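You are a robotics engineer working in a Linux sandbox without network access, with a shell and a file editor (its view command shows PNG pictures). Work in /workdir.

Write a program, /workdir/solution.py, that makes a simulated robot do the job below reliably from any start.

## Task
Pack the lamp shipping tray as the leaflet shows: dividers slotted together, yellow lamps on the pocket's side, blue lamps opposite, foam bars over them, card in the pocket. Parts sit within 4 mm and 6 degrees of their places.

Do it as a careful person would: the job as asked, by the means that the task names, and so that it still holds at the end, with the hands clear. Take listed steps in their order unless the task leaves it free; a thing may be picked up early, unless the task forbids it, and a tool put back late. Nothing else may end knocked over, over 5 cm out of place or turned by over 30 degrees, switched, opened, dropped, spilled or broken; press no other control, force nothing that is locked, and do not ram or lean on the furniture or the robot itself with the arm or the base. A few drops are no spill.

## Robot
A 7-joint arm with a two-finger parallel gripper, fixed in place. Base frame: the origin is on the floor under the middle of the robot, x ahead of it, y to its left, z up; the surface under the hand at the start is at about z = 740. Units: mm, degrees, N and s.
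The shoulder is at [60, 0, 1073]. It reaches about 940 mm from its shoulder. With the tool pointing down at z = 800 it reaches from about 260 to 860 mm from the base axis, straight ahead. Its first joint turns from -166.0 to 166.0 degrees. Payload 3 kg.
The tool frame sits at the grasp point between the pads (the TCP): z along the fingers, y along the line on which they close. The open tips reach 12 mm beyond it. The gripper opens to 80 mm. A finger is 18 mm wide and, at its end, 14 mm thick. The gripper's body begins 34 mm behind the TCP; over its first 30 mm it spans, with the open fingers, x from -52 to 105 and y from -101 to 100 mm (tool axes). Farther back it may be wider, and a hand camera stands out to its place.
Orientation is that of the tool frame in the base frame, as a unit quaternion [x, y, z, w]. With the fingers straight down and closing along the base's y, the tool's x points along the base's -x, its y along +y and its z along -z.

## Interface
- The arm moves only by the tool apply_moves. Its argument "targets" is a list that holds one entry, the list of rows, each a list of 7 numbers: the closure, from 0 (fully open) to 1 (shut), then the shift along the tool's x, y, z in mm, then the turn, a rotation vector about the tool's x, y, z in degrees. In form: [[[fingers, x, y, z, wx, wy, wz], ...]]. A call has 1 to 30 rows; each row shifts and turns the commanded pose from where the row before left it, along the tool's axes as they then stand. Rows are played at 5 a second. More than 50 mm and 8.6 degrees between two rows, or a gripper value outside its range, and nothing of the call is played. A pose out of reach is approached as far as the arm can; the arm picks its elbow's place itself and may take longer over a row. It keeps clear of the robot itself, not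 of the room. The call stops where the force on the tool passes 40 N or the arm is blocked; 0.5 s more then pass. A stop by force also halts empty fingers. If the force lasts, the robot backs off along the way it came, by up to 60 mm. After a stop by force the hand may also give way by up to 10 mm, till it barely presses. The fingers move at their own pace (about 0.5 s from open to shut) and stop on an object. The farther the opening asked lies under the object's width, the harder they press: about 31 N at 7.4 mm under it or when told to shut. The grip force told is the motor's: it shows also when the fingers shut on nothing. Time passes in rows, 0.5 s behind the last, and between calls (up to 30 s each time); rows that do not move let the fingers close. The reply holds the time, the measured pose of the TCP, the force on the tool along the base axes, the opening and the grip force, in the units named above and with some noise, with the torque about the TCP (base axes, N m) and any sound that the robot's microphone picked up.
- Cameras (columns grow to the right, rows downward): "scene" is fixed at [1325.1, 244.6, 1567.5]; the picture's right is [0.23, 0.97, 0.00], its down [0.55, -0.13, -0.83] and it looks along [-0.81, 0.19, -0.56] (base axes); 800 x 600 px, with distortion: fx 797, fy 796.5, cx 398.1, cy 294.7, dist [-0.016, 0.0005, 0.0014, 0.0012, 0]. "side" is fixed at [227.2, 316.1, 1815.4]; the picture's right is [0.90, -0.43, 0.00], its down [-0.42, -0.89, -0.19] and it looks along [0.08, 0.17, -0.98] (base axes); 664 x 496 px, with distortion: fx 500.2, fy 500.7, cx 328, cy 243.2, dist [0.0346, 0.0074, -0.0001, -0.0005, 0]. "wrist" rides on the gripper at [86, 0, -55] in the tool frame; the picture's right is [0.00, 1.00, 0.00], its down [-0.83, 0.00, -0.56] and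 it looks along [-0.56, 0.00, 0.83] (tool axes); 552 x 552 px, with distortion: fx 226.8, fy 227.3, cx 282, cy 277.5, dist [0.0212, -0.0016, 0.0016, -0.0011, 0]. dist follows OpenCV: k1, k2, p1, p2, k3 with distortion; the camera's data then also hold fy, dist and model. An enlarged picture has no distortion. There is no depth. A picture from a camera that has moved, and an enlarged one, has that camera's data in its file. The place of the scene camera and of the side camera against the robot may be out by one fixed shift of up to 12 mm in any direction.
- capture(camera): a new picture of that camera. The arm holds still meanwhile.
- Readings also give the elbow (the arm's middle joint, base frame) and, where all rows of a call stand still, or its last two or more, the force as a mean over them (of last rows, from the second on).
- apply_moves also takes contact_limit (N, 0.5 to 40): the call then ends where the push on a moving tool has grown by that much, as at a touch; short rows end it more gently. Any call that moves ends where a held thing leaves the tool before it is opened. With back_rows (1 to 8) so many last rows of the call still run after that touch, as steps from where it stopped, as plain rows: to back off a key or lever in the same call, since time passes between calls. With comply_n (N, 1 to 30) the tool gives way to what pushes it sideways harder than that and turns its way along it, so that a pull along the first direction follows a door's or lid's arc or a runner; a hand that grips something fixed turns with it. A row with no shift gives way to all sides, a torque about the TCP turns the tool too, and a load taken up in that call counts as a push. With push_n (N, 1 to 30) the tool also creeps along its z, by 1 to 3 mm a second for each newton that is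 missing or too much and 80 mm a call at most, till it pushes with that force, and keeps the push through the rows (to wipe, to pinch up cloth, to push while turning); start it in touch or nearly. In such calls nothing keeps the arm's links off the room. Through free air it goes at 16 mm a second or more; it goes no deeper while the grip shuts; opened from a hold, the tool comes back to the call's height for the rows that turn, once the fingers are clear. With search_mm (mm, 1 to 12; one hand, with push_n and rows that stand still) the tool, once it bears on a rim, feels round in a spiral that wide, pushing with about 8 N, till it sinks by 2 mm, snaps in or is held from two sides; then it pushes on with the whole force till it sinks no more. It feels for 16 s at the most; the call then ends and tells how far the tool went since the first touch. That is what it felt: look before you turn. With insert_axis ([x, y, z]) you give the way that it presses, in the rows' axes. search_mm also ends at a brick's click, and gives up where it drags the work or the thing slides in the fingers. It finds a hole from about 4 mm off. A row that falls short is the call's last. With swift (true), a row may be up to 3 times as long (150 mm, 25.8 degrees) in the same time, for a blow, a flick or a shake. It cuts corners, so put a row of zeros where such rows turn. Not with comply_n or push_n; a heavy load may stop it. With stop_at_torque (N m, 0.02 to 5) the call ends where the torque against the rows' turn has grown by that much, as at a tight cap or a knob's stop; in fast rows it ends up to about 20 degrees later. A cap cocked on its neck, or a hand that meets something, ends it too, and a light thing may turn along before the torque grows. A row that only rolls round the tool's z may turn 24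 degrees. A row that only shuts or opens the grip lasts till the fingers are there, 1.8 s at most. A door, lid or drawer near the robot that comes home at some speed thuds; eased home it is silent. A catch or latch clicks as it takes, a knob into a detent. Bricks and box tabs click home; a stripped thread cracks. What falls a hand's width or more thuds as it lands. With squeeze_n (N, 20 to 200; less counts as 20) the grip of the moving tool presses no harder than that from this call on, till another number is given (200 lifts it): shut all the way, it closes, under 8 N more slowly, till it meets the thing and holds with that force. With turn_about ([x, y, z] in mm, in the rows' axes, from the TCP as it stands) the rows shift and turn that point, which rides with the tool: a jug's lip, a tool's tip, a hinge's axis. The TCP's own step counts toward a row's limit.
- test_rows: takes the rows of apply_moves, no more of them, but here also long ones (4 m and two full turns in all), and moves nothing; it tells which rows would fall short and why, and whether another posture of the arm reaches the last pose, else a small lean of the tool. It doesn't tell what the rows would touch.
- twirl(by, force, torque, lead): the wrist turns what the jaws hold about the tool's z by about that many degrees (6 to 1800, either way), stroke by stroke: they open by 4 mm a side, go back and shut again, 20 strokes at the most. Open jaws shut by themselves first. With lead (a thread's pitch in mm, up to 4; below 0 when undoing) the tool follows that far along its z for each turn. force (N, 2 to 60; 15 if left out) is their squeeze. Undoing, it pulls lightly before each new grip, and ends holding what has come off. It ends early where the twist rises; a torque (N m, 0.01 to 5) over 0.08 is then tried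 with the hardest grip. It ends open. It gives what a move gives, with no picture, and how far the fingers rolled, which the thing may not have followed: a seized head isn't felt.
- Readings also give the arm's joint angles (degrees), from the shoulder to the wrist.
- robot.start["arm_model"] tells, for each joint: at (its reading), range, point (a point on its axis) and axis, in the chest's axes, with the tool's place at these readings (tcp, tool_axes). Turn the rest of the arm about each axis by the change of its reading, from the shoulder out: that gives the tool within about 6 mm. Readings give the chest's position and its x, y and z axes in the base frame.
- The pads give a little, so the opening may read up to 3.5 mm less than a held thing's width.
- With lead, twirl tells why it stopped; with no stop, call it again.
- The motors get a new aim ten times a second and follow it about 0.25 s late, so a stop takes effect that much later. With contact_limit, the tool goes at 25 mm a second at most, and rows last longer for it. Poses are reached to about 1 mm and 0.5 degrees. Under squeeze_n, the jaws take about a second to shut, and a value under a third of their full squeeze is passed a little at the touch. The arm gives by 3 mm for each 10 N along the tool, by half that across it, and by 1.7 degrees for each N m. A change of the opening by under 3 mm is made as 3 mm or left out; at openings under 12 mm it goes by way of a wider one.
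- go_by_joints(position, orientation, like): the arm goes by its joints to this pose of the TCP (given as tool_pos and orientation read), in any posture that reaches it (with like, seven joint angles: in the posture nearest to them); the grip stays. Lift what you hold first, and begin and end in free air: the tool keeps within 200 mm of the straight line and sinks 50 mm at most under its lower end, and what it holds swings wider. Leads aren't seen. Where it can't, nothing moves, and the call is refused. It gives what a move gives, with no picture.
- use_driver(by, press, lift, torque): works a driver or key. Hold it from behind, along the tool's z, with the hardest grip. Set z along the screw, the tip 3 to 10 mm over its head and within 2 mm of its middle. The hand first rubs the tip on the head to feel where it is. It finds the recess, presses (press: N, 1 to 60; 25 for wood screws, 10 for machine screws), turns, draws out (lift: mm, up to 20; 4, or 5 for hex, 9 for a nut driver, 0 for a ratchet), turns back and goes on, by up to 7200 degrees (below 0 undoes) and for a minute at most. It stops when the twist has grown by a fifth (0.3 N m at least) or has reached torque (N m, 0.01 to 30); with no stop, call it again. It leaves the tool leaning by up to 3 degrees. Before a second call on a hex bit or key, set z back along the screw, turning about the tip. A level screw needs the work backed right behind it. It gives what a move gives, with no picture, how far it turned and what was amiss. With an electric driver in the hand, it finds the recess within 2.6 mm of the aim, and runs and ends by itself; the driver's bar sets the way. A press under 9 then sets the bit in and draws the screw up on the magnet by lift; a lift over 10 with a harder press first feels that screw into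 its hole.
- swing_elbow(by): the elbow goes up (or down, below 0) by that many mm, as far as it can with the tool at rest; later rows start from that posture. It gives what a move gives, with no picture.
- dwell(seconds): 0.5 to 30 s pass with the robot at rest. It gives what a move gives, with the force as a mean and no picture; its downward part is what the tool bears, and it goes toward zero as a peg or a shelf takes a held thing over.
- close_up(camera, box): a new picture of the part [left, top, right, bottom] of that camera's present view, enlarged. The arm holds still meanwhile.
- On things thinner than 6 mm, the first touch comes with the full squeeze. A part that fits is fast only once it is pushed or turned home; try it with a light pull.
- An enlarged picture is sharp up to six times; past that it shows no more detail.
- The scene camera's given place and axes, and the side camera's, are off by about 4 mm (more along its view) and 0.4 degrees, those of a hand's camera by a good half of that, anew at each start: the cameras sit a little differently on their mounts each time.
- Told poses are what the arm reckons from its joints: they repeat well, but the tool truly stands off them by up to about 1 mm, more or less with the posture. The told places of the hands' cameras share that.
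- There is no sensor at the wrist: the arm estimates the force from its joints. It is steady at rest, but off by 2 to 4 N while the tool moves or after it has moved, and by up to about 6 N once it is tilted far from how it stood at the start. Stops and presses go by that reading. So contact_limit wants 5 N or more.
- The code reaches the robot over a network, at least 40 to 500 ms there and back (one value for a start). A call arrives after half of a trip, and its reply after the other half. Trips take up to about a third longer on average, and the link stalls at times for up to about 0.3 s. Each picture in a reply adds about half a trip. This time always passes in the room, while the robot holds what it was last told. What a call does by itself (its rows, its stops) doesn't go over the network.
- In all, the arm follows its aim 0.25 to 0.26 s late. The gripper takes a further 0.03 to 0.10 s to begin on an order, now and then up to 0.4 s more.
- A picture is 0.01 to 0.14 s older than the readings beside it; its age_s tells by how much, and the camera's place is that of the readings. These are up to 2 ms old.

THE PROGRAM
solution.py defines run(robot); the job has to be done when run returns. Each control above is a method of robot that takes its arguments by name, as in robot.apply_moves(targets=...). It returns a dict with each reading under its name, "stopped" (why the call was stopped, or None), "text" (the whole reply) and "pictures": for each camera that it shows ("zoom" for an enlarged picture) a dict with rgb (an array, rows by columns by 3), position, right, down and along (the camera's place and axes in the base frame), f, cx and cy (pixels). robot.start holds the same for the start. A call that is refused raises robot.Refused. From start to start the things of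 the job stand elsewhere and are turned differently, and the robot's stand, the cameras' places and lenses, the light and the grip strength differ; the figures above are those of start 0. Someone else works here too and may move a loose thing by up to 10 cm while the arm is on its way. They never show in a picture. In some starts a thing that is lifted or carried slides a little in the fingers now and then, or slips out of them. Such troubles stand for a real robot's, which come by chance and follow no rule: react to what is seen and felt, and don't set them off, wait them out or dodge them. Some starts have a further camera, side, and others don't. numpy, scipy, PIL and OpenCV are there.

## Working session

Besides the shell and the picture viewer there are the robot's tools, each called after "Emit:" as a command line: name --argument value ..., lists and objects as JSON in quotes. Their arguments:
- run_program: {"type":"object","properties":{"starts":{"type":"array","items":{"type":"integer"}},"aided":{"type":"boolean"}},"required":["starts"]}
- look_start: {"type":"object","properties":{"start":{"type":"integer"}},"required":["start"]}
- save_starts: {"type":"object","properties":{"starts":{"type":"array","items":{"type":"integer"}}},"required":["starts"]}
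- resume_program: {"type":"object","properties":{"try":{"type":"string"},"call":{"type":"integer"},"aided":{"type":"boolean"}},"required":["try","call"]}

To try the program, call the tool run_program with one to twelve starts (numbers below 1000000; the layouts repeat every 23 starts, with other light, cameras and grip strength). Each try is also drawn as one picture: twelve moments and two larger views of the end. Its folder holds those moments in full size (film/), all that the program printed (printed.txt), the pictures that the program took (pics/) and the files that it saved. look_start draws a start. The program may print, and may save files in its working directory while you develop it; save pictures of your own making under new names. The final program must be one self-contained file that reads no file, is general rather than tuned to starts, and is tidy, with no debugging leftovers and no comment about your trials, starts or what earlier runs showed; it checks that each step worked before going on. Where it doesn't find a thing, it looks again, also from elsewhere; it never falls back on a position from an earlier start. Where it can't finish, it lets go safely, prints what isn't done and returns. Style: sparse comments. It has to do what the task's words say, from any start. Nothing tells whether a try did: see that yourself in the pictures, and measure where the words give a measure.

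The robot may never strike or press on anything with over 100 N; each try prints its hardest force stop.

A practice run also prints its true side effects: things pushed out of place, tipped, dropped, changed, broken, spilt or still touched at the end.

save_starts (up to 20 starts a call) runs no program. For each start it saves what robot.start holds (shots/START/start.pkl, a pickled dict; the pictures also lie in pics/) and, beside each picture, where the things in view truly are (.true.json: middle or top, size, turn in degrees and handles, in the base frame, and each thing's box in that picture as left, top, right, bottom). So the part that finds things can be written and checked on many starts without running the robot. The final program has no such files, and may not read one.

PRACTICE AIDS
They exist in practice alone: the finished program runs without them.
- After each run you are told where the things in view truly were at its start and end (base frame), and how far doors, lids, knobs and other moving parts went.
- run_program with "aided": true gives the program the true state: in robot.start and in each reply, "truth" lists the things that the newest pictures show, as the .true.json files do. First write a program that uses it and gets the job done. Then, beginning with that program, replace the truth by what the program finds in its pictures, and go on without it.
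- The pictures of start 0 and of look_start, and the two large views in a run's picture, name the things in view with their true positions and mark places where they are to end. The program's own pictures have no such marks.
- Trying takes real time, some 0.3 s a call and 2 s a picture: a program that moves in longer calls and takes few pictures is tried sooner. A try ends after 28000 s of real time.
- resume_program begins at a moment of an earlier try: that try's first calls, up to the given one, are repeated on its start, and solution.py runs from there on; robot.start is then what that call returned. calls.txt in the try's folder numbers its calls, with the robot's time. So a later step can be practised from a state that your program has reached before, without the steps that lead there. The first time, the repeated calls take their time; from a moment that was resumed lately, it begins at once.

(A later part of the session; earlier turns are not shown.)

```bash
cd /workdir && sed -n 481,930p solution.py
```

```text
                cost = .6 * min(abs(lean), 60) + 12 - spare + dislike + 2 * shallow
                found.append(Hold(G, thick if z > -30 else 24, spare, cost, abs(lean) < 45 and z > 30))
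    elif kind == 'foam bar':
        for x, lean in itertools.product((0, 54, -54), (0, 12, -12, 24, -24, 36, -36, 45, -45)):
            grip = shift(x, 0, height / 2 - 3 + max(0, abs(lean) - 12) / 8)
            cost = .3 * abs(x) + .6 * abs(lean)
            found.append(Hold(grip @ fingers_down(0, lean), thick, 7, cost, abs(lean) < 30, shut=29))
            found.append(Hold(grip @ fingers_down(90, lean), 20, 6, cost, False, shut=9))
    else:
        offsets = {'long divider': (0, 27, 40, 68, 81), 'short divider': (19, 30, 44, 52),
                   'card': (0, 10, 19)}[kind]
        for x, side, lean in itertools.product(offsets, (1, -1), (0, 12, 24, -12, 36, -24, -36)):
            G = shift(side * x, 0, height / 2 - 3) @ fingers_down(0, lean)
            found.append(Hold(G, thick, 8, (.8 if kind in DIVIDERS else .3) * x + .6 * abs(lean)))
    return found


HOLDS = {kind: sorted(grips(kind), key=lambda hold: hold.cost) for kind in SIZE}


def lies_flat(thing):
    return thing.kind in PLATES and abs(thing.T[2, 1]) > .8


def pinches(thing):
    """Holds across the height of a divider that lies about flat, with the fingertips down on the bench."""
    if thing.kind == 'card' or not lies_flat(thing):
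        return []
    slope = np.degrees(np.arcsin(thing.T[2, 2]))
    roll = slope - np.clip(.72 * slope, -6, 6)
    sin, cos = abs(np.sin(np.radians(roll))), np.cos(np.radians(roll))
    end, width, found = SIZE[thing.kind][0] / 2 - 5, 50 * cos + 4 * sin, []
    for x, half, spare in itertools.product(span(-end, end, 4.5), (0, 180), (7, 4)):
        G = shift(x) @ turn(X, roll) @ shift(y=7.5 - 25 * sin) @ turn(X, 90) @ turn(Z, half)
        found.append(Hold(G, width, spare, (x / 22) ** 2 + 7 - spare, False, width - 8, 7 + 40 * sin))
    return found


def presses(thing):
    """Holds in which the fingertips bear from above on a lying part, to slide it. Wide apart, they also turn it."""
    kind, T = thing.kind, thing.T
    if kind in LAMPS and abs(T[2, 2]) < .25:
        ways = [((0, 0, z), heading(T[:3, 2]) + a, width)
                for z, width in ((15, 32), (0, 12), (28, 12)) for a in (90, 270)]
    elif kind == 'foam bar' and T[2, 2] > .95:
        ways = [(p, heading(T[:3, 0]) + a, 0) for p in lattice(GROOVES, (0, 12, -12), [0]) for a in (90, 270)]
    elif kind in PLATES and abs(T[2, 1]) > .95:
        ways = []
        for a in range(0, 360, 45):
            across = min(np.divide(SIZE[kind][::2], abs(put(turn(Z, a), Y)[:2]) + 1e-6))
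            ways += [((0, 0, 0), heading(T[:3, 0]) + a, width) for width in (min(60, across - 22), 12)]
    else:
        return []
    found = []
    for (p, azimuth, width), lean in itertools.product(ways, (0, 14, -14, 30, -30)):
        tips = shift(*put(T, p) + min(SIZE[kind]) / 2 * Z) @ fingers_down(azimuth, lean)
        G = inv(T) @ tips @ shift(9 * np.sign(lean), 0, -12)
        found.append(Hold(G, width, 0, 5 * abs(lean) + (60 - width) / 2, False, slides=True))
    return sorted(found, key=lambda hold: hold.cost)


def twins(kind, T):
    """The poses in which a part looks the same as at T."""
    return [T @ turn(Z, a) for a in range(0, 360, 15 if kind in LAMPS else 180)]


def nearest_twin(kind, T, like):
    if kind in LAMPS:
        return pose(T[:3, 3], swung(like, like[:3, 2], T[:3, 2])[:3, :3])
    return max(twins(kind, T), key=lambda twin: twin[:3, 0] @ like[:3, 0])


def apart(kind, A, B):
    """How far a part's corners move between two poses."""
    points = corners(SIZE[kind])
    return float(np.linalg.norm(put(nearest_twin(kind, A, B), points) - put(B, points), axis=1).max())


def cheapest(room, poses, hold, width, near):
    """The best of the part's poses and its price. The fingers never point up, nor the camera down."""
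    tools = [raised(T @ hold.G, hold.short) for T in poses]
    effort = [turn_between(near, T) / 40 + 25 * abs(T[2, 1]) if T[2, 2] < .15 and T[2, 0] > -.75 else np.inf
              for T in tools]
    best = (np.inf, None)
    for k in np.argsort(effort):
        if effort[k] < best[0]:
            price = effort[k] + room.price(tools[k], width)
            if price < best[0]:
                best = (price, poses[k])
    return best


class Plan:
    """A part, how to hold it, and the poses in which it is taken and put down."""

    def __init__(self, cost=np.inf, thing=None, hold=None, source=None, target=None, final=False):
        self.cost, self.thing, self.hold, self.final = cost, thing, hold, final
        self.source, self.target = source, target

    def __bool__(self):
        return self.thing is not None

    @property
    def above(self):
        return raised(self.target, 85 if self.thing.kind in LAMPS else 62)


def plan_pick(room, thing, hold, near):
    cost, source = cheapest(room, twins(thing.kind, thing.T), hold, hold.approach, near)
    return Plan(hold.cost + cost, thing, hold, source)


def plan_put(room, pick, targets, final):
    thing, hold = pick.thing, pick.hold
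    targets = [T for target in targets for T in twins(thing.kind, target)]
    cost, target = cheapest(room, targets, hold, hold.release, pick.source @ hold.G)
    return Plan(pick.cost + cost, thing, hold, pick.source, target, final)


def plan_packing(room, thing, near, under=np.inf):
    """The best way to bring a part straight into a vacant place."""
    best = Plan(under)
    targets = [raised(T, DROP.get(thing.kind, 0)) for T in room.bench.vacant(thing.kind)]
    for hold in HOLDS[thing.kind]:
        if hold.final and hold.cost < best.cost:
            pick = plan_pick(room, thing, hold, near)
            if pick.cost < best.cost:
                best = min(best, plan_put(room, pick, targets, True), key=lambda plan: plan.cost)
    return best


def thinned(poses):
    kept = []
    for T in poses:
        if all(distance(T, K) > 45 or not np.allclose(T[:3, :3], K[:3, :3]) for K in kept):
            kept.append(T)
            yield T


def free_spots(bench, thing, lying, avoid=None):
    """Where a part can be put down, nearest first. A lying plate juts over the front edge."""
    _, thick, height = SIZE[thing.kind]
    grid = functools.partial(lattice, np.arange(-520, 521, 20))
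    if lying and thing.kind in PLATES:
        spots = [shift(x, bench.front + 16, thick / 2) @ turn(Z, yaw) @ turn(X, 90)
                 for x, yaw in grid(np.outer((1, -1), (12, 25, 45, 70, 90)).ravel()[:-1])]
    elif lying:
        spots = [shift(x, y, thick / 2) @ turn(Z, yaw) @ turn(Y, 90)
                 for x, y, yaw in grid(np.arange(bench.front + 75, 140, 30), range(0, 360, 45))]
    else:
        margin, turns = (65, (0,)) if thing.kind in LAMPS else (15, (0, 90))
        spots = [shift(x, y, height / 2) @ turn(Z, yaw)
                 for x, y, yaw in grid(np.arange(bench.front + margin, 140, 20), turns)]
        spots = [T for T in spots if put(T, corners(SIZE[thing.kind]))[:, 1].min() > bench.front + 8]
    others = bench.obstacles(thing)
    others = others[others[:, 2] > bench.top + 1]
    spots = sorted((bench.T @ T for T in spots), key=lambda T: distance(T, thing.T))
    inside = [(bench.tray, TRAY_OUTER), (bench.rack, RACK_HALF)]
    if avoid:
        inside.append((shift(*avoid.T[:3, 3]), max(SIZE[thing.kind]) / 2 + 150))
    free = (T for T in spots if gap(others, T, own_box(thing.kind)[None]) > 12
            and not any(all(abs(put(inv(F), T[:3, 3])[:2]) < half) for F, half in inside))
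    return itertools.islice(thinned(free), 120)


def packing_cost(room, kind, spot, near):
    """What it would cost to pack a part from another spot."""
    plan = plan_packing(room, Thing(kind, spot), near, 135)
    return plan.cost if plan else np.inf


def plan_regrasp(bench, thing, near, avoid=None):
    """A move to a free spot from which the part can then be packed, well away from a thing to avoid."""
    room, picks = Room(bench, thing), {}
    for hold in HOLDS[thing.kind] + pinches(thing):
        pick = plan_pick(room, thing, hold, near)
        if pick.cost < picks.get(hold.G.tobytes(), Plan()).cost:
            picks[hold.G.tobytes()] = pick
    picks = sorted(picks.values(), key=lambda pick: pick.cost)[:16]

    def plans(lying):
        steady = [pick for pick in picks if lying or pick.hold.G[2, 3] > -30]
        for spot in free_spots(bench, thing, lying, avoid) if steady else ():
            plan = min((plan_put(room, pick, [spot], False) for pick in steady), key=lambda plan: plan.cost)
            if np.isfinite(plan.cost):
                plan.cost += packing_cost(room, thing.kind, spot, near) + distance(spot, thing.T) / 30
                if np.isfinite(plan.cost):
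                    yield plan

    for lying in (False, True)[:1 + (thing.kind != 'foam bar')]:
        found = plans(lying)
        while batch := sorted(itertools.islice(found, 8), key=lambda plan: plan.cost):
            if plan := next(filter(room.carries, batch), None):
                return plan
    return Plan()


def plan_clearing(bench, thing, near):
    """A move that takes a neighbouring part out of the hand's way."""
    gaps = {other: gap(other.points(), thing.T, own_box(thing.kind)[None], 120)
            for kind in PLACES for other in bench.loose(kind) if other is not thing}
    plans = (plan_regrasp(bench, other, near, thing) for other in sorted(gaps, key=gaps.get) if gaps[other] < 120)
    return next(filter(None, plans), Plan())


def plan_slide(bench, thing, near):
    """A slide under the fingertips to where the part can be taken, or else into the open."""
    kind, start, room = thing.kind, thing.T, Room(bench, thing)
    holds = [hold for hold in presses(thing) if np.isfinite(room.price(raised(start @ hold.G, 1), hold.width))]
    others = room.points[room.points[:, 2] > thing.points()[:, 2].min() + 3]

    def openness(T):
        return gap(others, T, own_box(kind)[None], 70)

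    def way_to(target):
        least, best = min(8, openness(start) - 2.5), Plan()
        for hold in holds:
            way = [raised(T, 1) for T in blend(start @ hold.G, target @ hold.G, 12)]
            cost = hold.cost + len(way) / 2 + turn_between(start, target) * (.25 if hold.width > 12 else 1)
            if cost < best.cost and all(openness(T @ inv(hold.G)) > least for T in way):
                cost += max(room.price(T, hold.width) for T in way)
                if cost < best.cost:
                    best = Plan(cost, thing, hold, start, target)
        return best

    def at_edge():
        for spot in free_spots(bench, thing, True) if kind in PLATES else ():
            if packing_cost(room, kind, spot, near) < 110:
                same_side = max(twins(kind, spot), key=lambda T: T[2, 1] * start[2, 1])
                yield raised(same_side, start[2, 3] - spot[2, 3])

    def around():
        """A lamp would roll away sideways, so it is only drawn along itself or turned on the spot."""
        headings = (0, 180, 8, 172, -8, 188) if kind in LAMPS else range(0, 360, 15)
        spots = [moved(start, d * put(turn(Z, heading(start[:3, 2]) + a), X))
                 for d in range(40, 260, 30) for a in headings]
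        if kind in LAMPS:
            pivot = shift(*put(start, 15 * Z))
            spots += [pivot @ turn(Z, a) @ inv(pivot) @ start for a in np.outer((20, 35, 50, 70, 90), (1, -1)).ravel()]
        return [T for T in spots if put(inv(bench.T), T[:3, 3])[1] > bench.front + 60]

    def takeable(plan):
        return any(plan_pick(room, Thing(kind, plan.target), hold, near).cost < 100 for hold in HOLDS[kind])

    if not holds:
        return Plan()
    if found := list(itertools.islice(filter(None, map(way_to, at_edge())), 8)):
        return min(found, key=lambda plan: plan.cost)
    if kind in LAMPS:
        plans = sorted(filter(None, map(way_to, around())), key=lambda plan: plan.cost)
        if plan := next(filter(takeable, plans), None):
            return plan
    spots = [T for T in around() if openness(T) > min(60, openness(start) + 10)]
    return next(filter(None, map(way_to, sorted(spots, key=lambda T: distance(T, start) / 20 - openness(T)))), Plan())


# ---------------------------------------------------------------- pictures

# Hue, its tolerance, and the least and most strength of colour, all against the bench's grey.
HUES = {'wood': (-51, 14, .2, 1.), 'yellow': (-79, 13, .4, 9), 'pink': (12, 30, .16, 9),
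        'blue': (138, 24, .3, 9), 'green': (-141, 30, .2, 9)}
COLOURS = (*HUES, 'white', 'grey', 'dark')


def ramp(x, zero, one):
    return np.clip((x - zero) / (one - zero), 0, 1)


def blur(image, sigma):
    return cv2.GaussianBlur(image, (0, 0), sigma)


def grown(mask, size):
    return cv2.dilate(mask.astype(np.uint8), np.ones((size, size))) > 0


class Camera:
    """What is learnt of a camera: the correction to its told pose and the bench's colour in it."""

    def __init__(self):
        self.mount, self.grey = np.zeros(6), np.full(3, 100.)

    def learn_grey(self, views, points):
        pixels = np.vstack([view.rgb[v[seen], u[seen]] for view in views
                            for v, u, seen in [view.locate(view.project(points))]])
        if len(pixels) > 50:
            pixels = pixels[np.argsort(pixels[:, 1])]
            self.grey = np.median(pixels[len(pixels) // 2:int(.85 * len(pixels))], axis=0) + 1.


class View:
    def __init__(self, picture, camera, tool=None, width=80.):
        self.rgb, self.camera = picture['rgb'], camera
        u, _, vt = np.linalg.svd(np.transpose([picture[k] for k in ('right', 'down', 'along')]))
        self.told = pose(picture['position'], u @ vt)
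        self.f = np.array([picture['f'], picture.get('fy', picture['f'])])
        self.centre = np.array([picture['cx'], picture['cy']])
        self.dist = [float(k) for k in picture.get('dist', ())]
        self.size = np.array(self.rgb.shape[1::-1])
        self.open = np.ones(self.rgb.shape[:2], np.uint8)
        if tool is not None:
            for box in hand_boxes(width)[5:] + [[-1.], [1.]]:
                self.open[self.outline(put(tool, lattice(*box.T)))] = 0
            body = lattice([23], span(-100, 100, 20), (-60, -33))
            self.open[self.outline(put(tool, body))] = 0

    @property
    def T(self):
        return self.told @ shift(*self.camera.mount[:3]) @ turn(self.camera.mount[3:])

    @property
    def eye(self):
        return self.T[:3, 3]

    def pixels(self, q):
        """Pixels of points given in the camera's frame."""
        depth = np.maximum(q[..., 2], 1e-3)
        x, y = np.clip(q[..., 0] / depth, -2.5, 2.5), np.clip(q[..., 1] / depth, -2.5, 2.5)
        if self.dist:
            k1, k2, p1, p2, _ = self.dist
            r = x * x + y * y
            g = 1 + r * (k1 + r * k2)
            x, y = (x * g + 2 * p1 * x * y + p2 * (r + 2 * x * x),
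                    y * g + 2 * p2 * x * y + p1 * (r + 2 * y * y))
        return np.stack([x, y], axis=-1) * self.f.astype(q.dtype) + self.centre.astype(q.dtype)

    def project(self, points):
        return self.pixels(put(inv(self.T), points))

    def locate(self, uv):
        """Rows and columns of the pixels, and which of them show the room."""
        u, v = np.moveaxis(np.clip(uv + .5, 0, self.size - 1).astype(np.int32), -1, 0)
        inside = (u > 2) & (v > 2) & (u < self.size[0] - 3) & (v < self.size[1] - 3)
        return v, u, inside & (self.open[v, u] > 0)

    def outline(self, points):
        mask = np.zeros_like(self.open)
        cv2.fillConvexPoly(mask, cv2.convexHull(np.round(self.project(points)).astype(np.int32)), 1)
        return mask > 0

    def logs(self, floor):
        return np.log((self.rgb / self.camera.grey + floor).astype(np.float32) / (1 + floor))

    def colours(self):
        red, light, blue = np.moveaxis(blur(self.logs(.07), .9), -1, 0)
        hue, strength = np.degrees(np.arctan2(blue - light, red - light)), np.hypot(red - light, blue - light)
        maps = [ramp(abs(wrap(hue - h)), 1.3 * spread, .7 * spread) * ramp(strength, .7 * least, 1.2 * least)
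                * ramp(strength, 1.2 * most, .9 * most) for h, spread, least, most in HUES.values()]
        plain = ramp(strength, .24, .14)
        maps += [plain * ramp(light, 0, .3), plain * ramp(light, -1.9, -1.3),
                 ramp(strength, .45, .3) * ramp(light, -.35, -.65)]
        return np.stack(maps, axis=-1, dtype=np.float16)

    def edges(self, sigma):
        """Twice the direction of the edges near each pixel, as a vector of length 1 on a clear one."""
        return self.blurred_edges(1.3 ** round(np.log(max(sigma, .9)) / np.log(1.3)))

    def blurred_edges(self, sigma):
        return blur(self.thin_edges, sigma) * np.float32(2.5 * sigma)

    def thin_edges(self):
        smooth = blur(self.logs(.14), float(np.clip(self.f[0] / 400, .7, 1.6)))
        mean = smooth.mean(axis=2, keepdims=True)
        smooth = np.concatenate([mean, .9 * (smooth - mean)], axis=2)
        gx, gy = (cv2.Sobel(smooth, -1, *order, scale=1 / 8) for order in ((1, 0), (0, 1)))
        double = np.stack([(gx * gx - gy * gy).sum(axis=2), 2 * (gx * gy).sum(axis=2)], axis=-1)
        strength = np.sqrt(np.linalg.norm(double, axis=2))
        across = np.arctan2(double[..., 1], double[..., 0]) / 2
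        v, u = np.indices(strength.shape, np.float32)
        sides = [cv2.remap(strength, u + s * np.cos(across), v + s * np.sin(across), cv2.INTER_LINEAR)
                 for s in (-1, 1)]
        bend = np.maximum(2 * strength - sides[0] - sides[1], 1e-6)
        crest = np.maximum(0, 1 - abs(sides[1] - sides[0]) / (2 * bend))
        floor = max(.004, 1.5 * np.median(strength))
        weight = crest * ramp(strength, floor, 3.5 * floor) * cv2.erode(self.open, np.ones((3, 3)))
        return (unit(double) * weight[..., None]).astype(np.float32)

    def segments(self):
        """The rays to both ends of each long straight edge."""
        logs = self.logs(.14)
        layers = (logs.mean(axis=2), logs[..., 0] - logs[..., 2], logs[..., 0] - logs[..., 1])
        found = [cv2.createLineSegmentDetector(quant=1.5).detect(np.clip(140 + 110 * layer, 0, 255).astype(np.uint8))[0]
                 for layer in layers]
        uv = np.concatenate([np.reshape([] if ends is None else ends, (-1, 2, 2)) for ends in found])
        v, u, _ = self.locate(np.linspace(uv[:, 0], uv[:, 1], 9))
        support = np.linalg.norm(self.edges(1)[v, u], axis=2).mean(axis=0)
        uv = uv[(np.linalg.norm(uv[:, 1] - uv[:, 0], axis=1) > 16) & (support > .25)]
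        rays = np.concatenate([(uv - self.centre) / self.f, np.ones((len(uv), 2, 1))], axis=2)
        for _ in range(3):
            rays[..., :2] += (uv - self.pixels(rays)) / self.f
        return unit(rays) @ self.T[:3, :3].T

    def without(self, known):
        """A copy that lacks the colours of known things, given as pairs of colour and points."""
        rest = copy.copy(self)
        rest.colours = self.colours.copy()
        for colour, points in known:
            rest.colours[grown(self.outline(points), 3), COLOURS.index(colour)] = 0
        return rest

    def since(self, earlier):
        """A copy with only those colours and edges that an earlier picture from the same place lacks."""
        now, old = (blur(view.logs(.14), 1.) for view in (self, earlier))
        around = np.ones((3, 3))
        change = np.maximum(now - cv2.dilate(old, around), cv2.erode(old, around) - now).max(axis=2)
        changed = binary_opening(change > .05, around)
        news = copy.copy(self)
        news.colours = self.colours * grown(changed, 3)[..., None]
        news.thin_edges = self.thin_edges * grown(changed, 9)[..., None]
        return news


class HandCamera(Camera):
    def __init__(self, arm):
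        super().__init__()
        self.arm = arm
        self.full = View(arm.robot.start['pictures']['wrist'], self)
        self.on_tool = inv(arm.T) @ self.full.told

    def tool_pose(self, eye, azimuth, lean):
        """The tool's pose that puts the camera at eye."""
        T = fingers_down(azimuth, lean)
        return moved(T, eye - (T @ self.on_tool)[:3, 3])

    def take(self, points=None):
        """A picture, enlarged to the points if any are given."""
        side = size = self.full.size[0]
        if points is not None:
            uv = np.clip(self.full.pixels(put(inv(self.arm.T @ self.on_tool), points)), 0, side)
            size = int(np.clip(np.ptp(uv, axis=0).max() + 16, side / 3, side))
        if size > .85 * side:
            picture = self.arm.robot.capture(camera='wrist')['pictures']['wrist']
        else:
            left, top = np.clip((uv.min(axis=0) + uv.max(axis=0) - size) / 2, 0, side - size).astype(int)
            box = [int(left), int(top), int(left) + size, int(top) + size]
            picture = self.arm.robot.close_up(camera='wrist', box=box)['pictures']['zoom']
        return View(picture, self, self.arm.T, self.arm.width)


# ---------------------------------------------------------------- what things look like

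def line(a, b, normals=(Z, Z), step=8., weight=1.):
    """Samples of an edge: point, direction, the normals of its two faces, and weight."""
    a, b = np.array(a, float), np.array(b, float)
    n = max(1, round(np.linalg.norm(b - a) / step))
    return [np.r_[a + (b - a) * (k + .5) / n, unit(b - a), *normals, weight] for k in range(n)]
```

```bash
cd /workdir && sed -n 931,1440p solution.py
```

```text
def loop(points, normal=Z, **options):
    return [row for a, b in zip(points, np.roll(points, -1, axis=0))
            for row in line(a, b, (normal, normal), **options)]


def rectangle(x, y, z, half_x, half_y):
    return np.array([(x + i * half_x, y + j * half_y, z) for i, j in ((-1, -1), (1, -1), (1, 1), (-1, 1))])


def prism(outline, axis, depth, step=8., across=1.):
    """The edges of a flat shape, given anticlockwise about the axis, and of its thickness."""
    outline = np.array(outline, float)
    ends = np.roll(outline, -1, axis=0)
    outward = unit(np.cross(ends - outline, axis))
    rows, half = [], axis * depth / 2
    for k, (a, b) in enumerate(zip(outline, ends)):
        for side in (-1, 1):
            rows += line(a + side * half, b + side * half, (outward[k], side * axis), step)
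        rows += line(a - half, a + half, (outward[k - 1], outward[k]), step, across)
    return rows


def patch(points, normal, colour, weight):
    """Surface points that should show a colour, or with a weight below 0 should not."""
    points = np.reshape(points, (-1, 3))
    normals = np.broadcast_to(normal, points.shape)
    return [np.r_[p, n, COLOURS.index(colour), weight / len(points)] for p, n in zip(points, normals)]


def rim_points(x, y, z, half_x, half_y, step=20.):
    return np.array(loop(rectangle(x, y, z, half_x, half_y), step=step))[:, :3]


class Shape:
    def __init__(self, colour, lines, patches, sketch=()):
        self.colour, self.lines, self.patches = colour, np.array(lines), np.array(patches)
        self.sketch = np.array(sketch)

    def lines_seen(self, eye):
        rays = unit(eye - self.lines[:, :3])
        facing = np.maximum(*(np.sum(rays * self.lines[:, k:k + 3], axis=1) for k in (6, 9)))
        return self.lines[facing > .03]


class LampShape(Shape):
    PROFILE = np.array([(-55, 12), (-32, 12), (-29.5, 13.6), (-15, 15.9), (46, 16),
                        (50.5, 15.2), (53.5, 13.7), (56, 10.8), (57, 7)])
    BAND = (-29.5, 18)

    def __init__(self, colour, other):
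        def surface(*heights):
            return np.vstack([ring(np.interp(z, *self.PROFILE.T), z, 8) for z in heights])

        band, cap, screw = surface(-24, -15, -6, 3, 12), surface(24, 34, 45), surface(-50, -41)
        rings = [row for z in self.BAND for a, b in itertools.pairwise(
                     np.resize(ring(np.interp(z, *self.PROFILE.T), z, 20), (21, 3)))
                 for row in line(a, b, [unit((a + b) * [1, 1, 0])] * 2)]
        parts = ((band, colour, 1), (band, other, -.8), (cap, colour, -.6), (screw, colour, -.25))
        patches = [row for points, name, weight in parts
                   for row in patch(points, unit(points * [1, 1, 0]), name, weight)]
        super().__init__(colour, rings, patches + patch(surface(54), unit(surface(54) - 42 * Z), 'white', .2))
        self.heights = span(-54, 56.8, .05)
        self.radii = np.interp(self.heights, *self.PROFILE.T)
        self.slopes = gaussian_filter1d(np.gradient(self.radii, self.heights), 20, mode='nearest')

    def lines_seen(self, eye):
        """The rings of the coloured band, and the outline as it is seen from the eye."""
        z, r, rows = self.heights, self.radii, [super().lines_seen(eye)]
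        cos = (r + self.slopes * (eye[2] - z)) / max(np.hypot(*eye[:2]), 4)
        for side in (-1, 1):
            a = np.arctan2(eye[1], eye[0]) + side * np.arccos(np.clip(cos, -1, 1))
            points = np.stack([r * np.cos(a), r * np.sin(a), z], axis=1)
            way = np.cumsum(np.linalg.norm(np.gradient(points, axis=0), axis=1))
            marks = np.unique(np.searchsorted(way, span(0, way[-1], 5)))
            rows += [line(points[i], points[j], weight=1.3 if z[j] > 46 else .85)
                     for i, j in itertools.pairwise(marks) if np.mean(abs(cos[i:j]) < 1) > .5]
        rows = np.vstack(rows)
        sight = rows[:, None, :3] + span(10, 100, 10)[:, None] * unit(eye - rows[:, None, :3])
        hidden = np.hypot(sight[..., 0], sight[..., 1]) < np.interp(sight[..., 2], z, r, 0, 0) - .5
        return rows[~hidden.any(axis=1)]


def plate_shape(kind, colour):
    length, thick, height = SIZE[kind]
    x, z = length / 2, height / 2
    slots = {'long divider': GROOVES, 'short divider': (0,), 'card': ()}[kind]
    notch = [(5.2, 0), (2.75, -5), (2.75, -26), (-2.75, -26), (-2.75, -5), (-5.2, 0)]
    notches = [(s + dx, z + dz) for s in slots[::-1] for dx, dz in notch]
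    cut = 0 if kind == 'card' else 3
    outline = [(x, z - cut), (x - cut, z), *notches, (cut - x, z), (-x, z - cut),
               (-x, cut - z), (cut - x, -z), (x - cut, -z), (x, cut - z)]
    outline = np.array(list(dict.fromkeys(outline))) * (-1 if kind == 'short divider' else 1)
    columns = [c for c in span(8 - x, x - 8, 18) if all(abs(c - s) > 6 for s in slots)]
    areas = [(lattice(columns, [0], span(3 if kind == 'card' else 8 - z, z - 8, 17)), 1),
             (rim_points(0, 0, 0, x + 6, z + 6)[:, [0, 2, 1]], -.2 if colour == 'grey' else -.7)]
    if kind == 'card':
        areas.append((lattice(columns, [0], (-12, -26)), -.5))  # its white label
    patches = [row for side in (-1, 1) for points, weight in areas
               for row in patch(points + side * thick / 2 * Y, side * Y, colour, weight)]
    patches += patch(lattice(columns, [0], [z]), Z, colour, .15)
    return Shape(colour, prism(np.insert(outline, 1, 0, axis=1), -Y, thick, across=3), patches,
                 loop(rectangle(0, 0, 0, x, z)[:, [0, 2, 1]], step=12))


def bar_shape():
    lines = prism(rectangle(0, 0, 0, 106, 23.5), Z, 18)
    patches = []
    for side in (-1, 1):
        for x in CELLS:
            lines += loop(rectangle(x, 0, 9 * side, 20, 20), side * Z, step=10, weight=.6)
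        solid = np.vstack([rim_points(0, 0, 9 * side, 103, 21), lattice(GROOVES, (-10, 0, 10), [9 * side])])
        patches += (patch(solid, side * Z, 'pink', 1) + patch(lattice(CELLS, [0], [0]), side * Z, 'pink', -.3)
                    + patch(rim_points(0, 0, 0, 116, 34), side * Z, 'pink', -.6)
                    + patch(lattice(np.outer((1, -1), span(118, 158, 10)).ravel(), (-21.5, 21.5), [9 * side]),
                            side * Z, 'pink', -.6)
                    + patch(lattice(span(-100, 100, 25), [23.5 * side], [0]), side * Y, 'pink', .3))
    return Shape('pink', lines, patches, loop(rectangle(0, 0, 0, 106, 23.5), step=16))


def tray_shape():
    (ox, oy), (ix, iy) = TRAY_OUTER, TRAY_INNER
    lines = []
    for side in (-1, 1):
        lines += line((-ox, side * oy, RIM), (ox, side * oy, RIM), (Z, side * Y), 6)
        lines += line((side * ox, -oy, RIM), (side * ox, oy, RIM), (Z, side * X), 6)
        for x in CELLS:
            lines += line((x - 19, side * iy, RIM), (x + 19, side * iy, RIM), (Z, -side * Y), 6)
        for y in (-35, 35):
            lines += line((side * ix, y - 26, RIM), (side * ix, y + 26, RIM), (Z, -side * X), 6)
    walls = [row for side in (-1, 1)
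             for row in patch(lattice(span(-105, 105, 35), [side * oy], (30, 55)), side * Y, 'wood', .3)
             + patch(lattice([side * ox], span(-60, 60, 30), (30, 55)), side * X, 'wood', .2)]
    return Shape('wood', lines,
                 walls + patch(rim_points(0, 0, RIM, ox - 5, oy - 5, 30), Z, 'wood', 1)
                 + patch(lattice((-54, 0, 54), (-12, 0, 12), [45]), Z, 'dark', .7)
                 + patch(lattice((-54, 0, 54), (-12, 0, 12), [45]), Z, 'wood', -.5)
                 + patch(rim_points(0, 0, 0, ox + 25, oy + 30, 40), Z, 'wood', -.4),
                 loop(rectangle(0, 0, RIM, ox - 5, oy - 5), step=25))


def pocket_shape():
    return Shape('grey', line((-91, -83, 62.5), (-19, -83, 62.5), step=3)
                 + line((-91, -85, 62), (-19, -85, 62), step=3),
                 patch(lattice(span(-85, -25, 10), [-82.5], (35, 45, 55)), -Y, 'grey', 1))


def slab_shape(half_x, half_y, z, colour, holes=()):
    lines = loop(rectangle(0, 0, z, half_x, half_y))
    for x, y in holes:
        lines += loop(rectangle(x, y, z - 3, 14, 14), step=12)
    return Shape(colour, lines, patch(rim_points(0, 0, z, half_x - 8, half_y - 8), Z, colour, 1)
                 + patch(rim_points(0, 0, 0, half_x + 14, half_y + 14), Z, colour, -.8),
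                 loop(rectangle(0, 0, z, half_x, half_y), step=20))


LEAFLET_LEAN = turn(X, 60)
RACK_HOLES = lattice((-33, 33), (-93, -31, 31, 93))
STAND_SLOTS = (-66, -33, 0, 33, 66)


def leaflet_shape():
    def leaning(points):
        return put(LEAFLET_LEAN, points)

    normal = LEAFLET_LEAN[:3, 2]
    outline = loop(leaning(rectangle(0, 148.5, 0, 210, 148.5)), normal, step=20)
    return Shape('white', outline,
                 patch(leaning(rim_points(0, 148.5, 0, 202, 140, 30)), normal, 'white', 1)
                 + patch(leaning(rim_points(0, 148.5, 0, 224, 162, 30)), normal, 'white', -1), outline)


SHAPES = {'long divider': plate_shape('long divider', 'wood'), 'card': plate_shape('card', 'green'),
          'short divider': plate_shape('short divider', 'grey'), 'foam bar': bar_shape(),
          'blue lamp': LampShape('blue', 'yellow'), 'yellow lamp': LampShape('yellow', 'blue'),
          'tray': tray_shape(), 'pocket': pocket_shape(), 'leaflet': leaflet_shape(),
          'stand': slab_shape(*STAND_HALF, 6, 'wood'), 'rack': slab_shape(*RACK_HALF, 34, 'dark', RACK_HOLES)}


# ---------------------------------------------------------------- fitting shapes to pictures

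RANDOM = np.random.default_rng(0)


def in_camera(view, poses, vectors, points=True):
    C = (inv(view.T) @ poses).astype(np.float32)
    turned = vectors.astype(np.float32) @ C[:, :3, :3].transpose(0, 2, 1)
    return turned + C[:, None, :3, 3] if points else turned


def colour_score(shape, views, poses):
    """About 1 where the shape's colours are seen as they should be."""
    P = shape.patches
    colour, weight = P[:, 6].astype(int), P[:, 7].astype(np.float32)
    total, most = 0, .25
    for view in views:
        q, normals = in_camera(view, poses, P[:, :3]), in_camera(view, poses, P[:, 3:6], False)
        v, u, seen = view.locate(view.pixels(q))
        counts = seen * ramp(-np.einsum('ijk,ijk->ij', normals, unit(q)), .02, .3)
        total = total + (counts * view.colours[v, u, colour]) @ weight
        most = most + counts @ np.maximum(weight, 0)
    return total / most


def edge_score(lines, views, poses, slack):
    """The share of the lines, one set for each view, that have an edge within slack mm."""
    total, most = 0, 3.
    for L, view in zip(lines, views):
        if not len(L):
            continue
        q = in_camera(view, poses, L[:, :3])
        uv = view.pixels(q)
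        along = view.pixels(q + in_camera(view, poses, L[:, 3:6], False)) - uv
        scale = view.f[0] / np.maximum(q[..., 2], 30)
        length = np.maximum(np.linalg.norm(along, axis=-1), 1e-6)
        dx, dy = along[..., 0] / length, along[..., 1] / length
        found = cv2.remap(view.edges(slack * np.median(scale)), uv, None, cv2.INTER_LINEAR)
        support = np.maximum(found[..., 0] * (dy * dy - dx * dx) - 2 * found[..., 1] * dx * dy, 0)
        counts = view.locate(uv)[2] * np.minimum(1, 1.5 * length / scale) * L[:, 12]
        total, most = total + (1.3 * np.tanh(support) * counts).sum(axis=1), most + counts.sum(axis=1)
    return total / most


def moves(steps):
    """Poses from rows of shift and rotation vector."""
    T = np.tile(np.eye(4), (len(steps), 1, 1))
    T[:, :3, :3], T[:, :3, 3] = Rotation.from_rotvec(steps[:, 3:], degrees=True).as_matrix(), steps[:, :3]
    return T


def climb(score, start, spread, rounds):
    """Maximises a score of rows of numbers by drawing ever closer round the best ones."""
    free = np.flatnonzero(spread)
    best, mean, cover = start, start[free], np.diag(np.square(spread[free]))
    for _ in range(rounds):
        rows = np.tile(best, (40 + 25 * len(free), 1))
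        rows[1:, free] = RANDOM.multivariate_normal(mean, cover, len(rows) - 1)
        elite = rows[np.argsort(-score(rows))[:6 + 2 * len(free)]]
        best, mean = elite[0], elite[:len(elite) // 2, free].mean(axis=0)
        cover = .8 * np.atleast_2d(np.cov(elite[:, free].T)) + .12 * cover
    return best


class Fit:
    def __init__(self, T, colour, edges):
        self.T, self.colour, self.edges = T, colour, edges
        self.score = edges + .5 * colour


def judge(kind, views, T, slack=.4):
    shape = SHAPES[kind]
    lines = [shape.lines_seen(put(inv(T), view.eye)) for view in views]
    return Fit(T, float(colour_score(shape, views, T[None])[0]),
               float(np.ravel(edge_score(lines, views, T[None], slack))[0]))


def fit(kind, views, T, spread, frame=None, slacks=(2.5, 1., .3), doubt=.002):
    """Fits a shape near T. Spread: how far it may shift along and turn about the frame's axes."""
    shape, spread = SHAPES[kind], np.array(spread, float)
    frame = shift(*T[:3, 3]) if frame is None else frame
    row, rest = np.zeros(6), inv(frame) @ T
    for k, slack in enumerate(slacks):
        now = frame @ moves(row[None])[0] @ rest
        lines = [shape.lines_seen(put(inv(now), view.eye)) for view in views]

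        def score(rows):
            poses = frame @ moves(rows) @ rest
            value = edge_score(lines, views, poses, slack) - doubt * np.sum((rows / (spread + 1e-9)) ** 2, axis=1)
            return value + .6 * colour_score(shape, views, poses) if k < len(slacks) - 1 else value

        row = climb(score, row, spread * (1 if k == 0 else min(1, 1.2 * slacks[k - 1] / spread[:3].max())),
                    3 + np.count_nonzero(spread))
    return judge(kind, views, frame @ moves(row[None])[0] @ rest)


def rim_hits(view, T, reach):
    """The tray's rim points that the view shows, their pixels, and the way across the edge per mm."""
    L = SHAPES['tray'].lines
    offsets = np.linspace(-reach, reach, 41)
    uv = view.project(put(T, L[:, None, :3] + offsets[:, None] * L[:, None, 9:12]))
    warmth = blur((view.rgb / view.camera.grey @ [1, 0, -1]).astype(np.float32), 1.)
    fall = -np.gradient(cv2.remap(warmth, uv.astype(np.float32), None, cv2.INTER_CUBIC), axis=1)
    weights = np.maximum(fall - .6 * fall.max(axis=1, keepdims=True), 1e-9)
    hits = np.einsum('ij,ijk->ik', weights, uv) / weights.sum(axis=1)[:, None]
    across = unit(view.project(put(T, L[:, :3] + L[:, 3:6])) - uv[:, 20]) @ [[0, 1], [-1, 0]]
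    across /= view.f[0] / np.linalg.norm(put(T, L[:, :3]) - view.eye, axis=1)[:, None]
    good = view.locate(uv)[2].all(axis=1) & (np.maximum(fall, 0).sum(axis=1) > .08)
    return L[good, :3], hits[good], across[good]


def calibrate(views, T):
    """Fits the tray's frame together with the hand camera's mount; also gives the misfit in mm."""
    camera = views[0].camera
    row = np.r_[np.zeros(3), camera.mount]

    def tray(row):
        return T @ shift(*row[:2]) @ turn(Z, row[2])

    def misfit(row):
        camera.mount = row[3:]
        return np.concatenate([np.sum((view.project(put(tray(row), points)) - hits) * across, axis=1)
                               for view, (points, hits, across) in zip(views, found)])

    for reach in (8, 5, 3.5, 3):
        found = [rim_hits(view, tray(row), reach) for view in views]
        row = least_squares(lambda row: np.r_[misfit(row), row[3:] * np.repeat([.5, 4], 3)],
                            row, loss='cauchy', f_scale=.15 * reach).x
    return tray(row), float(np.median(abs(misfit(row))))


# ---------------------------------------------------------------- finding things

def grid_poses(frame, points, turns):
    """Every one of the turns at every one of the points, both given in the frame."""
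    poses = np.tile(turns, (len(points), 1, 1))
    poses[:, :3, 3] += np.repeat(points, len(turns), axis=0)
    return frame @ poses


def yaws(step, full=180):
    return np.array([turn(Z, a) for a in np.arange(0, full, step)])


def coloured(views, colour, frame, points, share=.55):
    """The points that have the colour in most of the views that show them."""
    seen, hits = 0, 0
    for view in views:
        v, u, inside = view.locate(view.project(put(frame, points)))
        seen, hits = seen + inside, hits + inside * view.colours[v, u, COLOURS.index(colour)]
    return points[(hits > share * seen) & (seen >= min(2, len(views)))]


def ranking(score, poses):
    scores = [score(poses[k:k + 1000]) for k in range(0, len(poses), 1000)]
    return np.argsort(-np.concatenate([[], *scores]))


def best_guesses(kind, views, poses, count, spacing=12., slack=2.5):
    """The poses that look most like the thing, no two of them much alike."""
    shape = SHAPES[kind]

    def score(part):
        outline = edge_score([shape.sketch] * len(views), views, part, slack)
        return outline + .6 * colour_score(shape, views, part)

    poses = poses[ranking(score, poses)]
    kept = []
    while len(poses) and len(kept) < count:
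        kept.append(poses[0])
        x, _, z = np.einsum('nij,ij->jn', poses[:, :3, :3], poses[0][:3, :3])
        alike = z > .95 if kind in LAMPS else np.minimum(abs(x), abs(z)) > .95
        poses = poses[~alike | (np.linalg.norm(poses[:, :3, 3] - poses[0][:3, 3], axis=1) > spacing)]
    return kept


def on_bench(s, degrees):
    return (s, s, 0, 0, 0, degrees)


def find_fixture(kind, views, frame, points, turns, step, count=4):
    fits = [fit(kind, views, T, on_bench(step, 3), slacks=(6, 3, 1.5))
            for T in best_guesses(kind, views, grid_poses(frame, points, turns), count, 3 * step, .6 * step)]
    return max(fits, key=lambda f: f.score, default=None)


def find_tray(view, top):
    """The tray in one far picture, with its -y side towards the robot."""
    points = lattice(np.arange(-600, 1000, 10), np.arange(-950, 950, 10), [top])
    points = points[abs(np.linalg.norm(points[:, :2] - SHOULDER[:2], axis=1) - 600) < 280]
    view.camera.learn_grey([view], points)
    wood = coloured([view], 'wood', np.eye(4), points + RIM * Z)
    points = points[cKDTree(wood[:, :2]).query(points[:, :2])[0] < 80] if len(wood) else points[:0]
    found = find_fixture('tray', [view], np.eye(4), points, yaws(9), 10, 8)
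    if found and found.T[:3, 1] @ (found.T[:3, 3] - SHOULDER) < 0:
        found.T = found.T @ turn(Z, 180)
    return found


BENCH_AREA = ((-660, 600), (-290, 280))


def area_points(step, heights=(0,)):
    return lattice(*[np.arange(*limits, step) for limits in BENCH_AREA], heights)


def frames_along(x, rolls):
    """Turns whose x lies along the direction, rolled about it by each angle from z up."""
    y = unit(np.cross(Z, x) + 1e-6 * Y)
    return np.array([pose(R=np.transpose([x, y, np.cross(x, y)])) @ turn(X, a) for a in rolls])


def resting_guesses(kind, views, bench):
    """Poses in which the part stands or lies level where its colour is seen."""
    colour, (_, thick, height) = SHAPES[kind].colour, SIZE[kind]

    def spread(z, step, turns, at=0, share=.45):
        return grid_poses(bench.T, coloured(views, colour, bench.T, area_points(step, [z + at]), share) - at * Z, turns)

    if kind in LAMPS:
        holes = grid_poses(bench.rack, np.insert(RACK_HOLES, 2, 8 + height / 2, axis=1), np.eye(4)[None])
        cells = [place for row in LAMPS for place in bench.places(row)]
        return np.concatenate([holes, cells, spread(height / 2, 5, np.eye(4)[None], -18, .2)])
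    if kind == 'foam bar':
        on_lamps = [place @ shift(x) for place in bench.places(kind) for x in GROOVES]
        return np.concatenate([on_lamps, spread(height / 2, 6, yaws(4), 6)])
    slots = grid_poses(bench.stand, lattice(STAND_SLOTS, span(-15, 15, 5), [6 + height / 2]), turn(Z, 90)[None])
    slots = np.concatenate([slots, bench.places(kind)])
    if colour == 'grey':
        return slots
    flat = yaws(3, 360) @ turn(X, 90) @ shift(z=-16 * (kind == 'card'))
    return np.concatenate([slots, spread(height / 2, 5, yaws(3)), spread(thick + 1, 6, flat)])


def tumbled_lamps(kind, views, frame):
    seeds = coloured(views, SHAPES[kind].colour, frame, area_points(7, np.arange(10, 130, 9)), .4)
    axes = [turn(Z, a) @ turn(Y, tilt) @ shift(z=8) for tilt in (1, 22, 45, 68, 90, 112, 135, 160)
            for a in np.arange(0, 360, 22 / np.sin(np.radians(tilt)))]
    return grid_poses(frame, seeds, np.array(axes))


def straight_edges(views, frame):
    """Straight edges above the bench that several views agree on, as pairs of end points."""
    found = []
    for (a, A), (b, B) in itertools.permutations([(view, view.segments()) for view in views], 2):
        normals, along = unit(np.cross(B[:, 0], B[:, 1])), B[:, 1] - B[:, 0]
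        slope = np.einsum('iek,jk->ije', A, normals)
        ends = a.eye + A[:, None] * ((normals @ (b.eye - a.eye))[:, None] / (slope + 1e-9))[..., None]
        place = np.einsum('ijek,jk->ije', unit(ends - b.eye) - B[:, :1], along / np.sum(along ** 2, axis=1)[:, None])
        shared = np.minimum(place.max(axis=2), 1) - np.maximum(place.min(axis=2), 0)
        found.append(ends[(shared > .6 * np.ptp(place, axis=2)) & (abs(slope).min(axis=2) > .06)])
    ends = np.concatenate(found)
    q, length = put(inv(frame), ends), np.linalg.norm(ends[:, 1] - ends[:, 0], axis=1)
    low, high = np.transpose([*BENCH_AREA, (-4, 150)])
    ends = ends[((q > low) & (q < high)).all(axis=(1, 2)) & (length > 32) & (length < 235)]
    poses = np.tile(np.eye(4), (len(ends), 1, 1))
    poses[:, :3, 3], poses[:, :3, 0] = ends[:, 0], (ends[:, 1] - ends[:, 0]) / 50
    ruler = np.array(line((0, 0, 0), (50, 0, 0), step=5))
    kept = np.zeros((0, 2, 3))
    for pair in ends[ranking(lambda part: edge_score([ruler] * len(views), views, part, 1.), poses)[:3000]]:
        if len(kept) < 300 and all(abs(kept - p).max(axis=(1, 2)).min(initial=99) > 6 for p in (pair, pair[::-1])):
            kept = np.concatenate([kept, [pair]])
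    return kept


def tumbled_boards(kind, edges):
    """Poses in which one of the part's long edges lies on one of these."""
    length, thick, height = SIZE[kind]
    poses = [np.zeros((0, 4, 4))]
    for a, b in edges:
        for long, wide, rest in ((length, height, np.eye(4)), (height, length, turn(Y, 90)))[:1 + (kind == 'card')]:
            spare = long - np.linalg.norm(b - a)
            if -8 < spare < .7 * long:
                middles = (a + b) / 2 + span(-spare / 2, spare / 2, 8)[:, None] * unit(b - a)
                offset = shift(0, thick / 2 if kind == 'foam bar' else 0, -wide / 2) @ rest
                poses.append(grid_poses(np.eye(4), middles, frames_along(unit(b - a), range(0, 360, 10)) @ offset))
    return np.concatenate(poses)


def levelled(kind, T, bench):
    """The pose near T in which the part rests level on whatever is under it, or None."""
    if kind in LAMPS:
        T = shift(*T[:3, 3]) @ turn(Z, heading(T[:3, 2])) @ turn(Y, angle(T[:3, 2], Z))
    k = np.argmax(abs(T[2, :3]))
    up = T[:3, k] * np.sign(T[2, k])
    holders = [(bench.tray, np.add(TRAY_OUTER, 6), PLACES[kind][0][2] - SIZE[kind][2] / 2),
               (bench.rack, RACK_HALF, 8 if k == 2 and kind in LAMPS else 34), (bench.stand, STAND_HALF, 6)]
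    floor = next((z for F, half, z in holders if all(abs(put(inv(F), T[:3, 3])[:2]) < half)), 0)
    sink = T[2, 3] - SIZE[kind][k] / 2 - bench.top - floor
    if angle(up, Z) > 6 or abs(sink) > (9 if kind in LAMPS else 6.5):
        return None
    return raised(swung(T, up, Z), -sink)


def best_views(kind, views, T, count=4):
    """The views that show a part near T from closest by and least hidden."""
    def worth(view):
        shown = view.locate(view.project(put(T, corners(SIZE[kind]))))[2].mean()
        if kind in LAMPS:
            shown *= np.clip(colour_score(SHAPES[kind], [view], T[None])[0], .05, .5)
        return -shown / np.linalg.norm(view.eye - T[:3, 3])
    return sorted(views, key=worth)[:count]


def refine(kind, views, T, bench, doubt=3.):
    """Fits a part near T: as resting level, unless some other pose is clearly better."""
    def level_fit(T):
        T = levelled(kind, T, bench)
        return None if T is None else fit(kind, views, T, on_bench(doubt, 2 * (kind not in LAMPS or T[2, 2] < .5)))

    best = level_fit(T)
    if not best or best.edges < .42 or (kind in PLATES and best.T[2, 2] < .5):
        free = fit(kind, views, best.T if best else T, (doubt, doubt, doubt) + (7 if kind in LAMPS else 4,) * 3)
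        best = best or level_fit(free.T)
        free.score -= .1 if kind in LAMPS or abs(free.T[2, 1]) < .8 else .04
        if not best or free.score > best.score:
            best = free
    if kind not in LAMPS and best.T[2, 2] < .95:
        flipped = judge(kind, views, best.T @ turn(X, 180))
        likelier = flipped.edges + .5 * flipped.colour > best.edges + .5 * best.colour
        if flipped.T[2, 2] > 0 if kind == 'foam bar' else likelier:
            best.T = flipped.T
    return best


def claimed(kind, T, bench, but=None):
    """Whether a known part of the same shape takes up this pose."""
    half = np.add(SIZE[kind], 4) / 2
    return any((abs(put(inv(T) @ t.T, .6 * SKINS[kind])) < half).all(axis=1).mean() > .25
               for t in bench.things if t is not but and SIZE[t.kind] == SIZE[kind])
```

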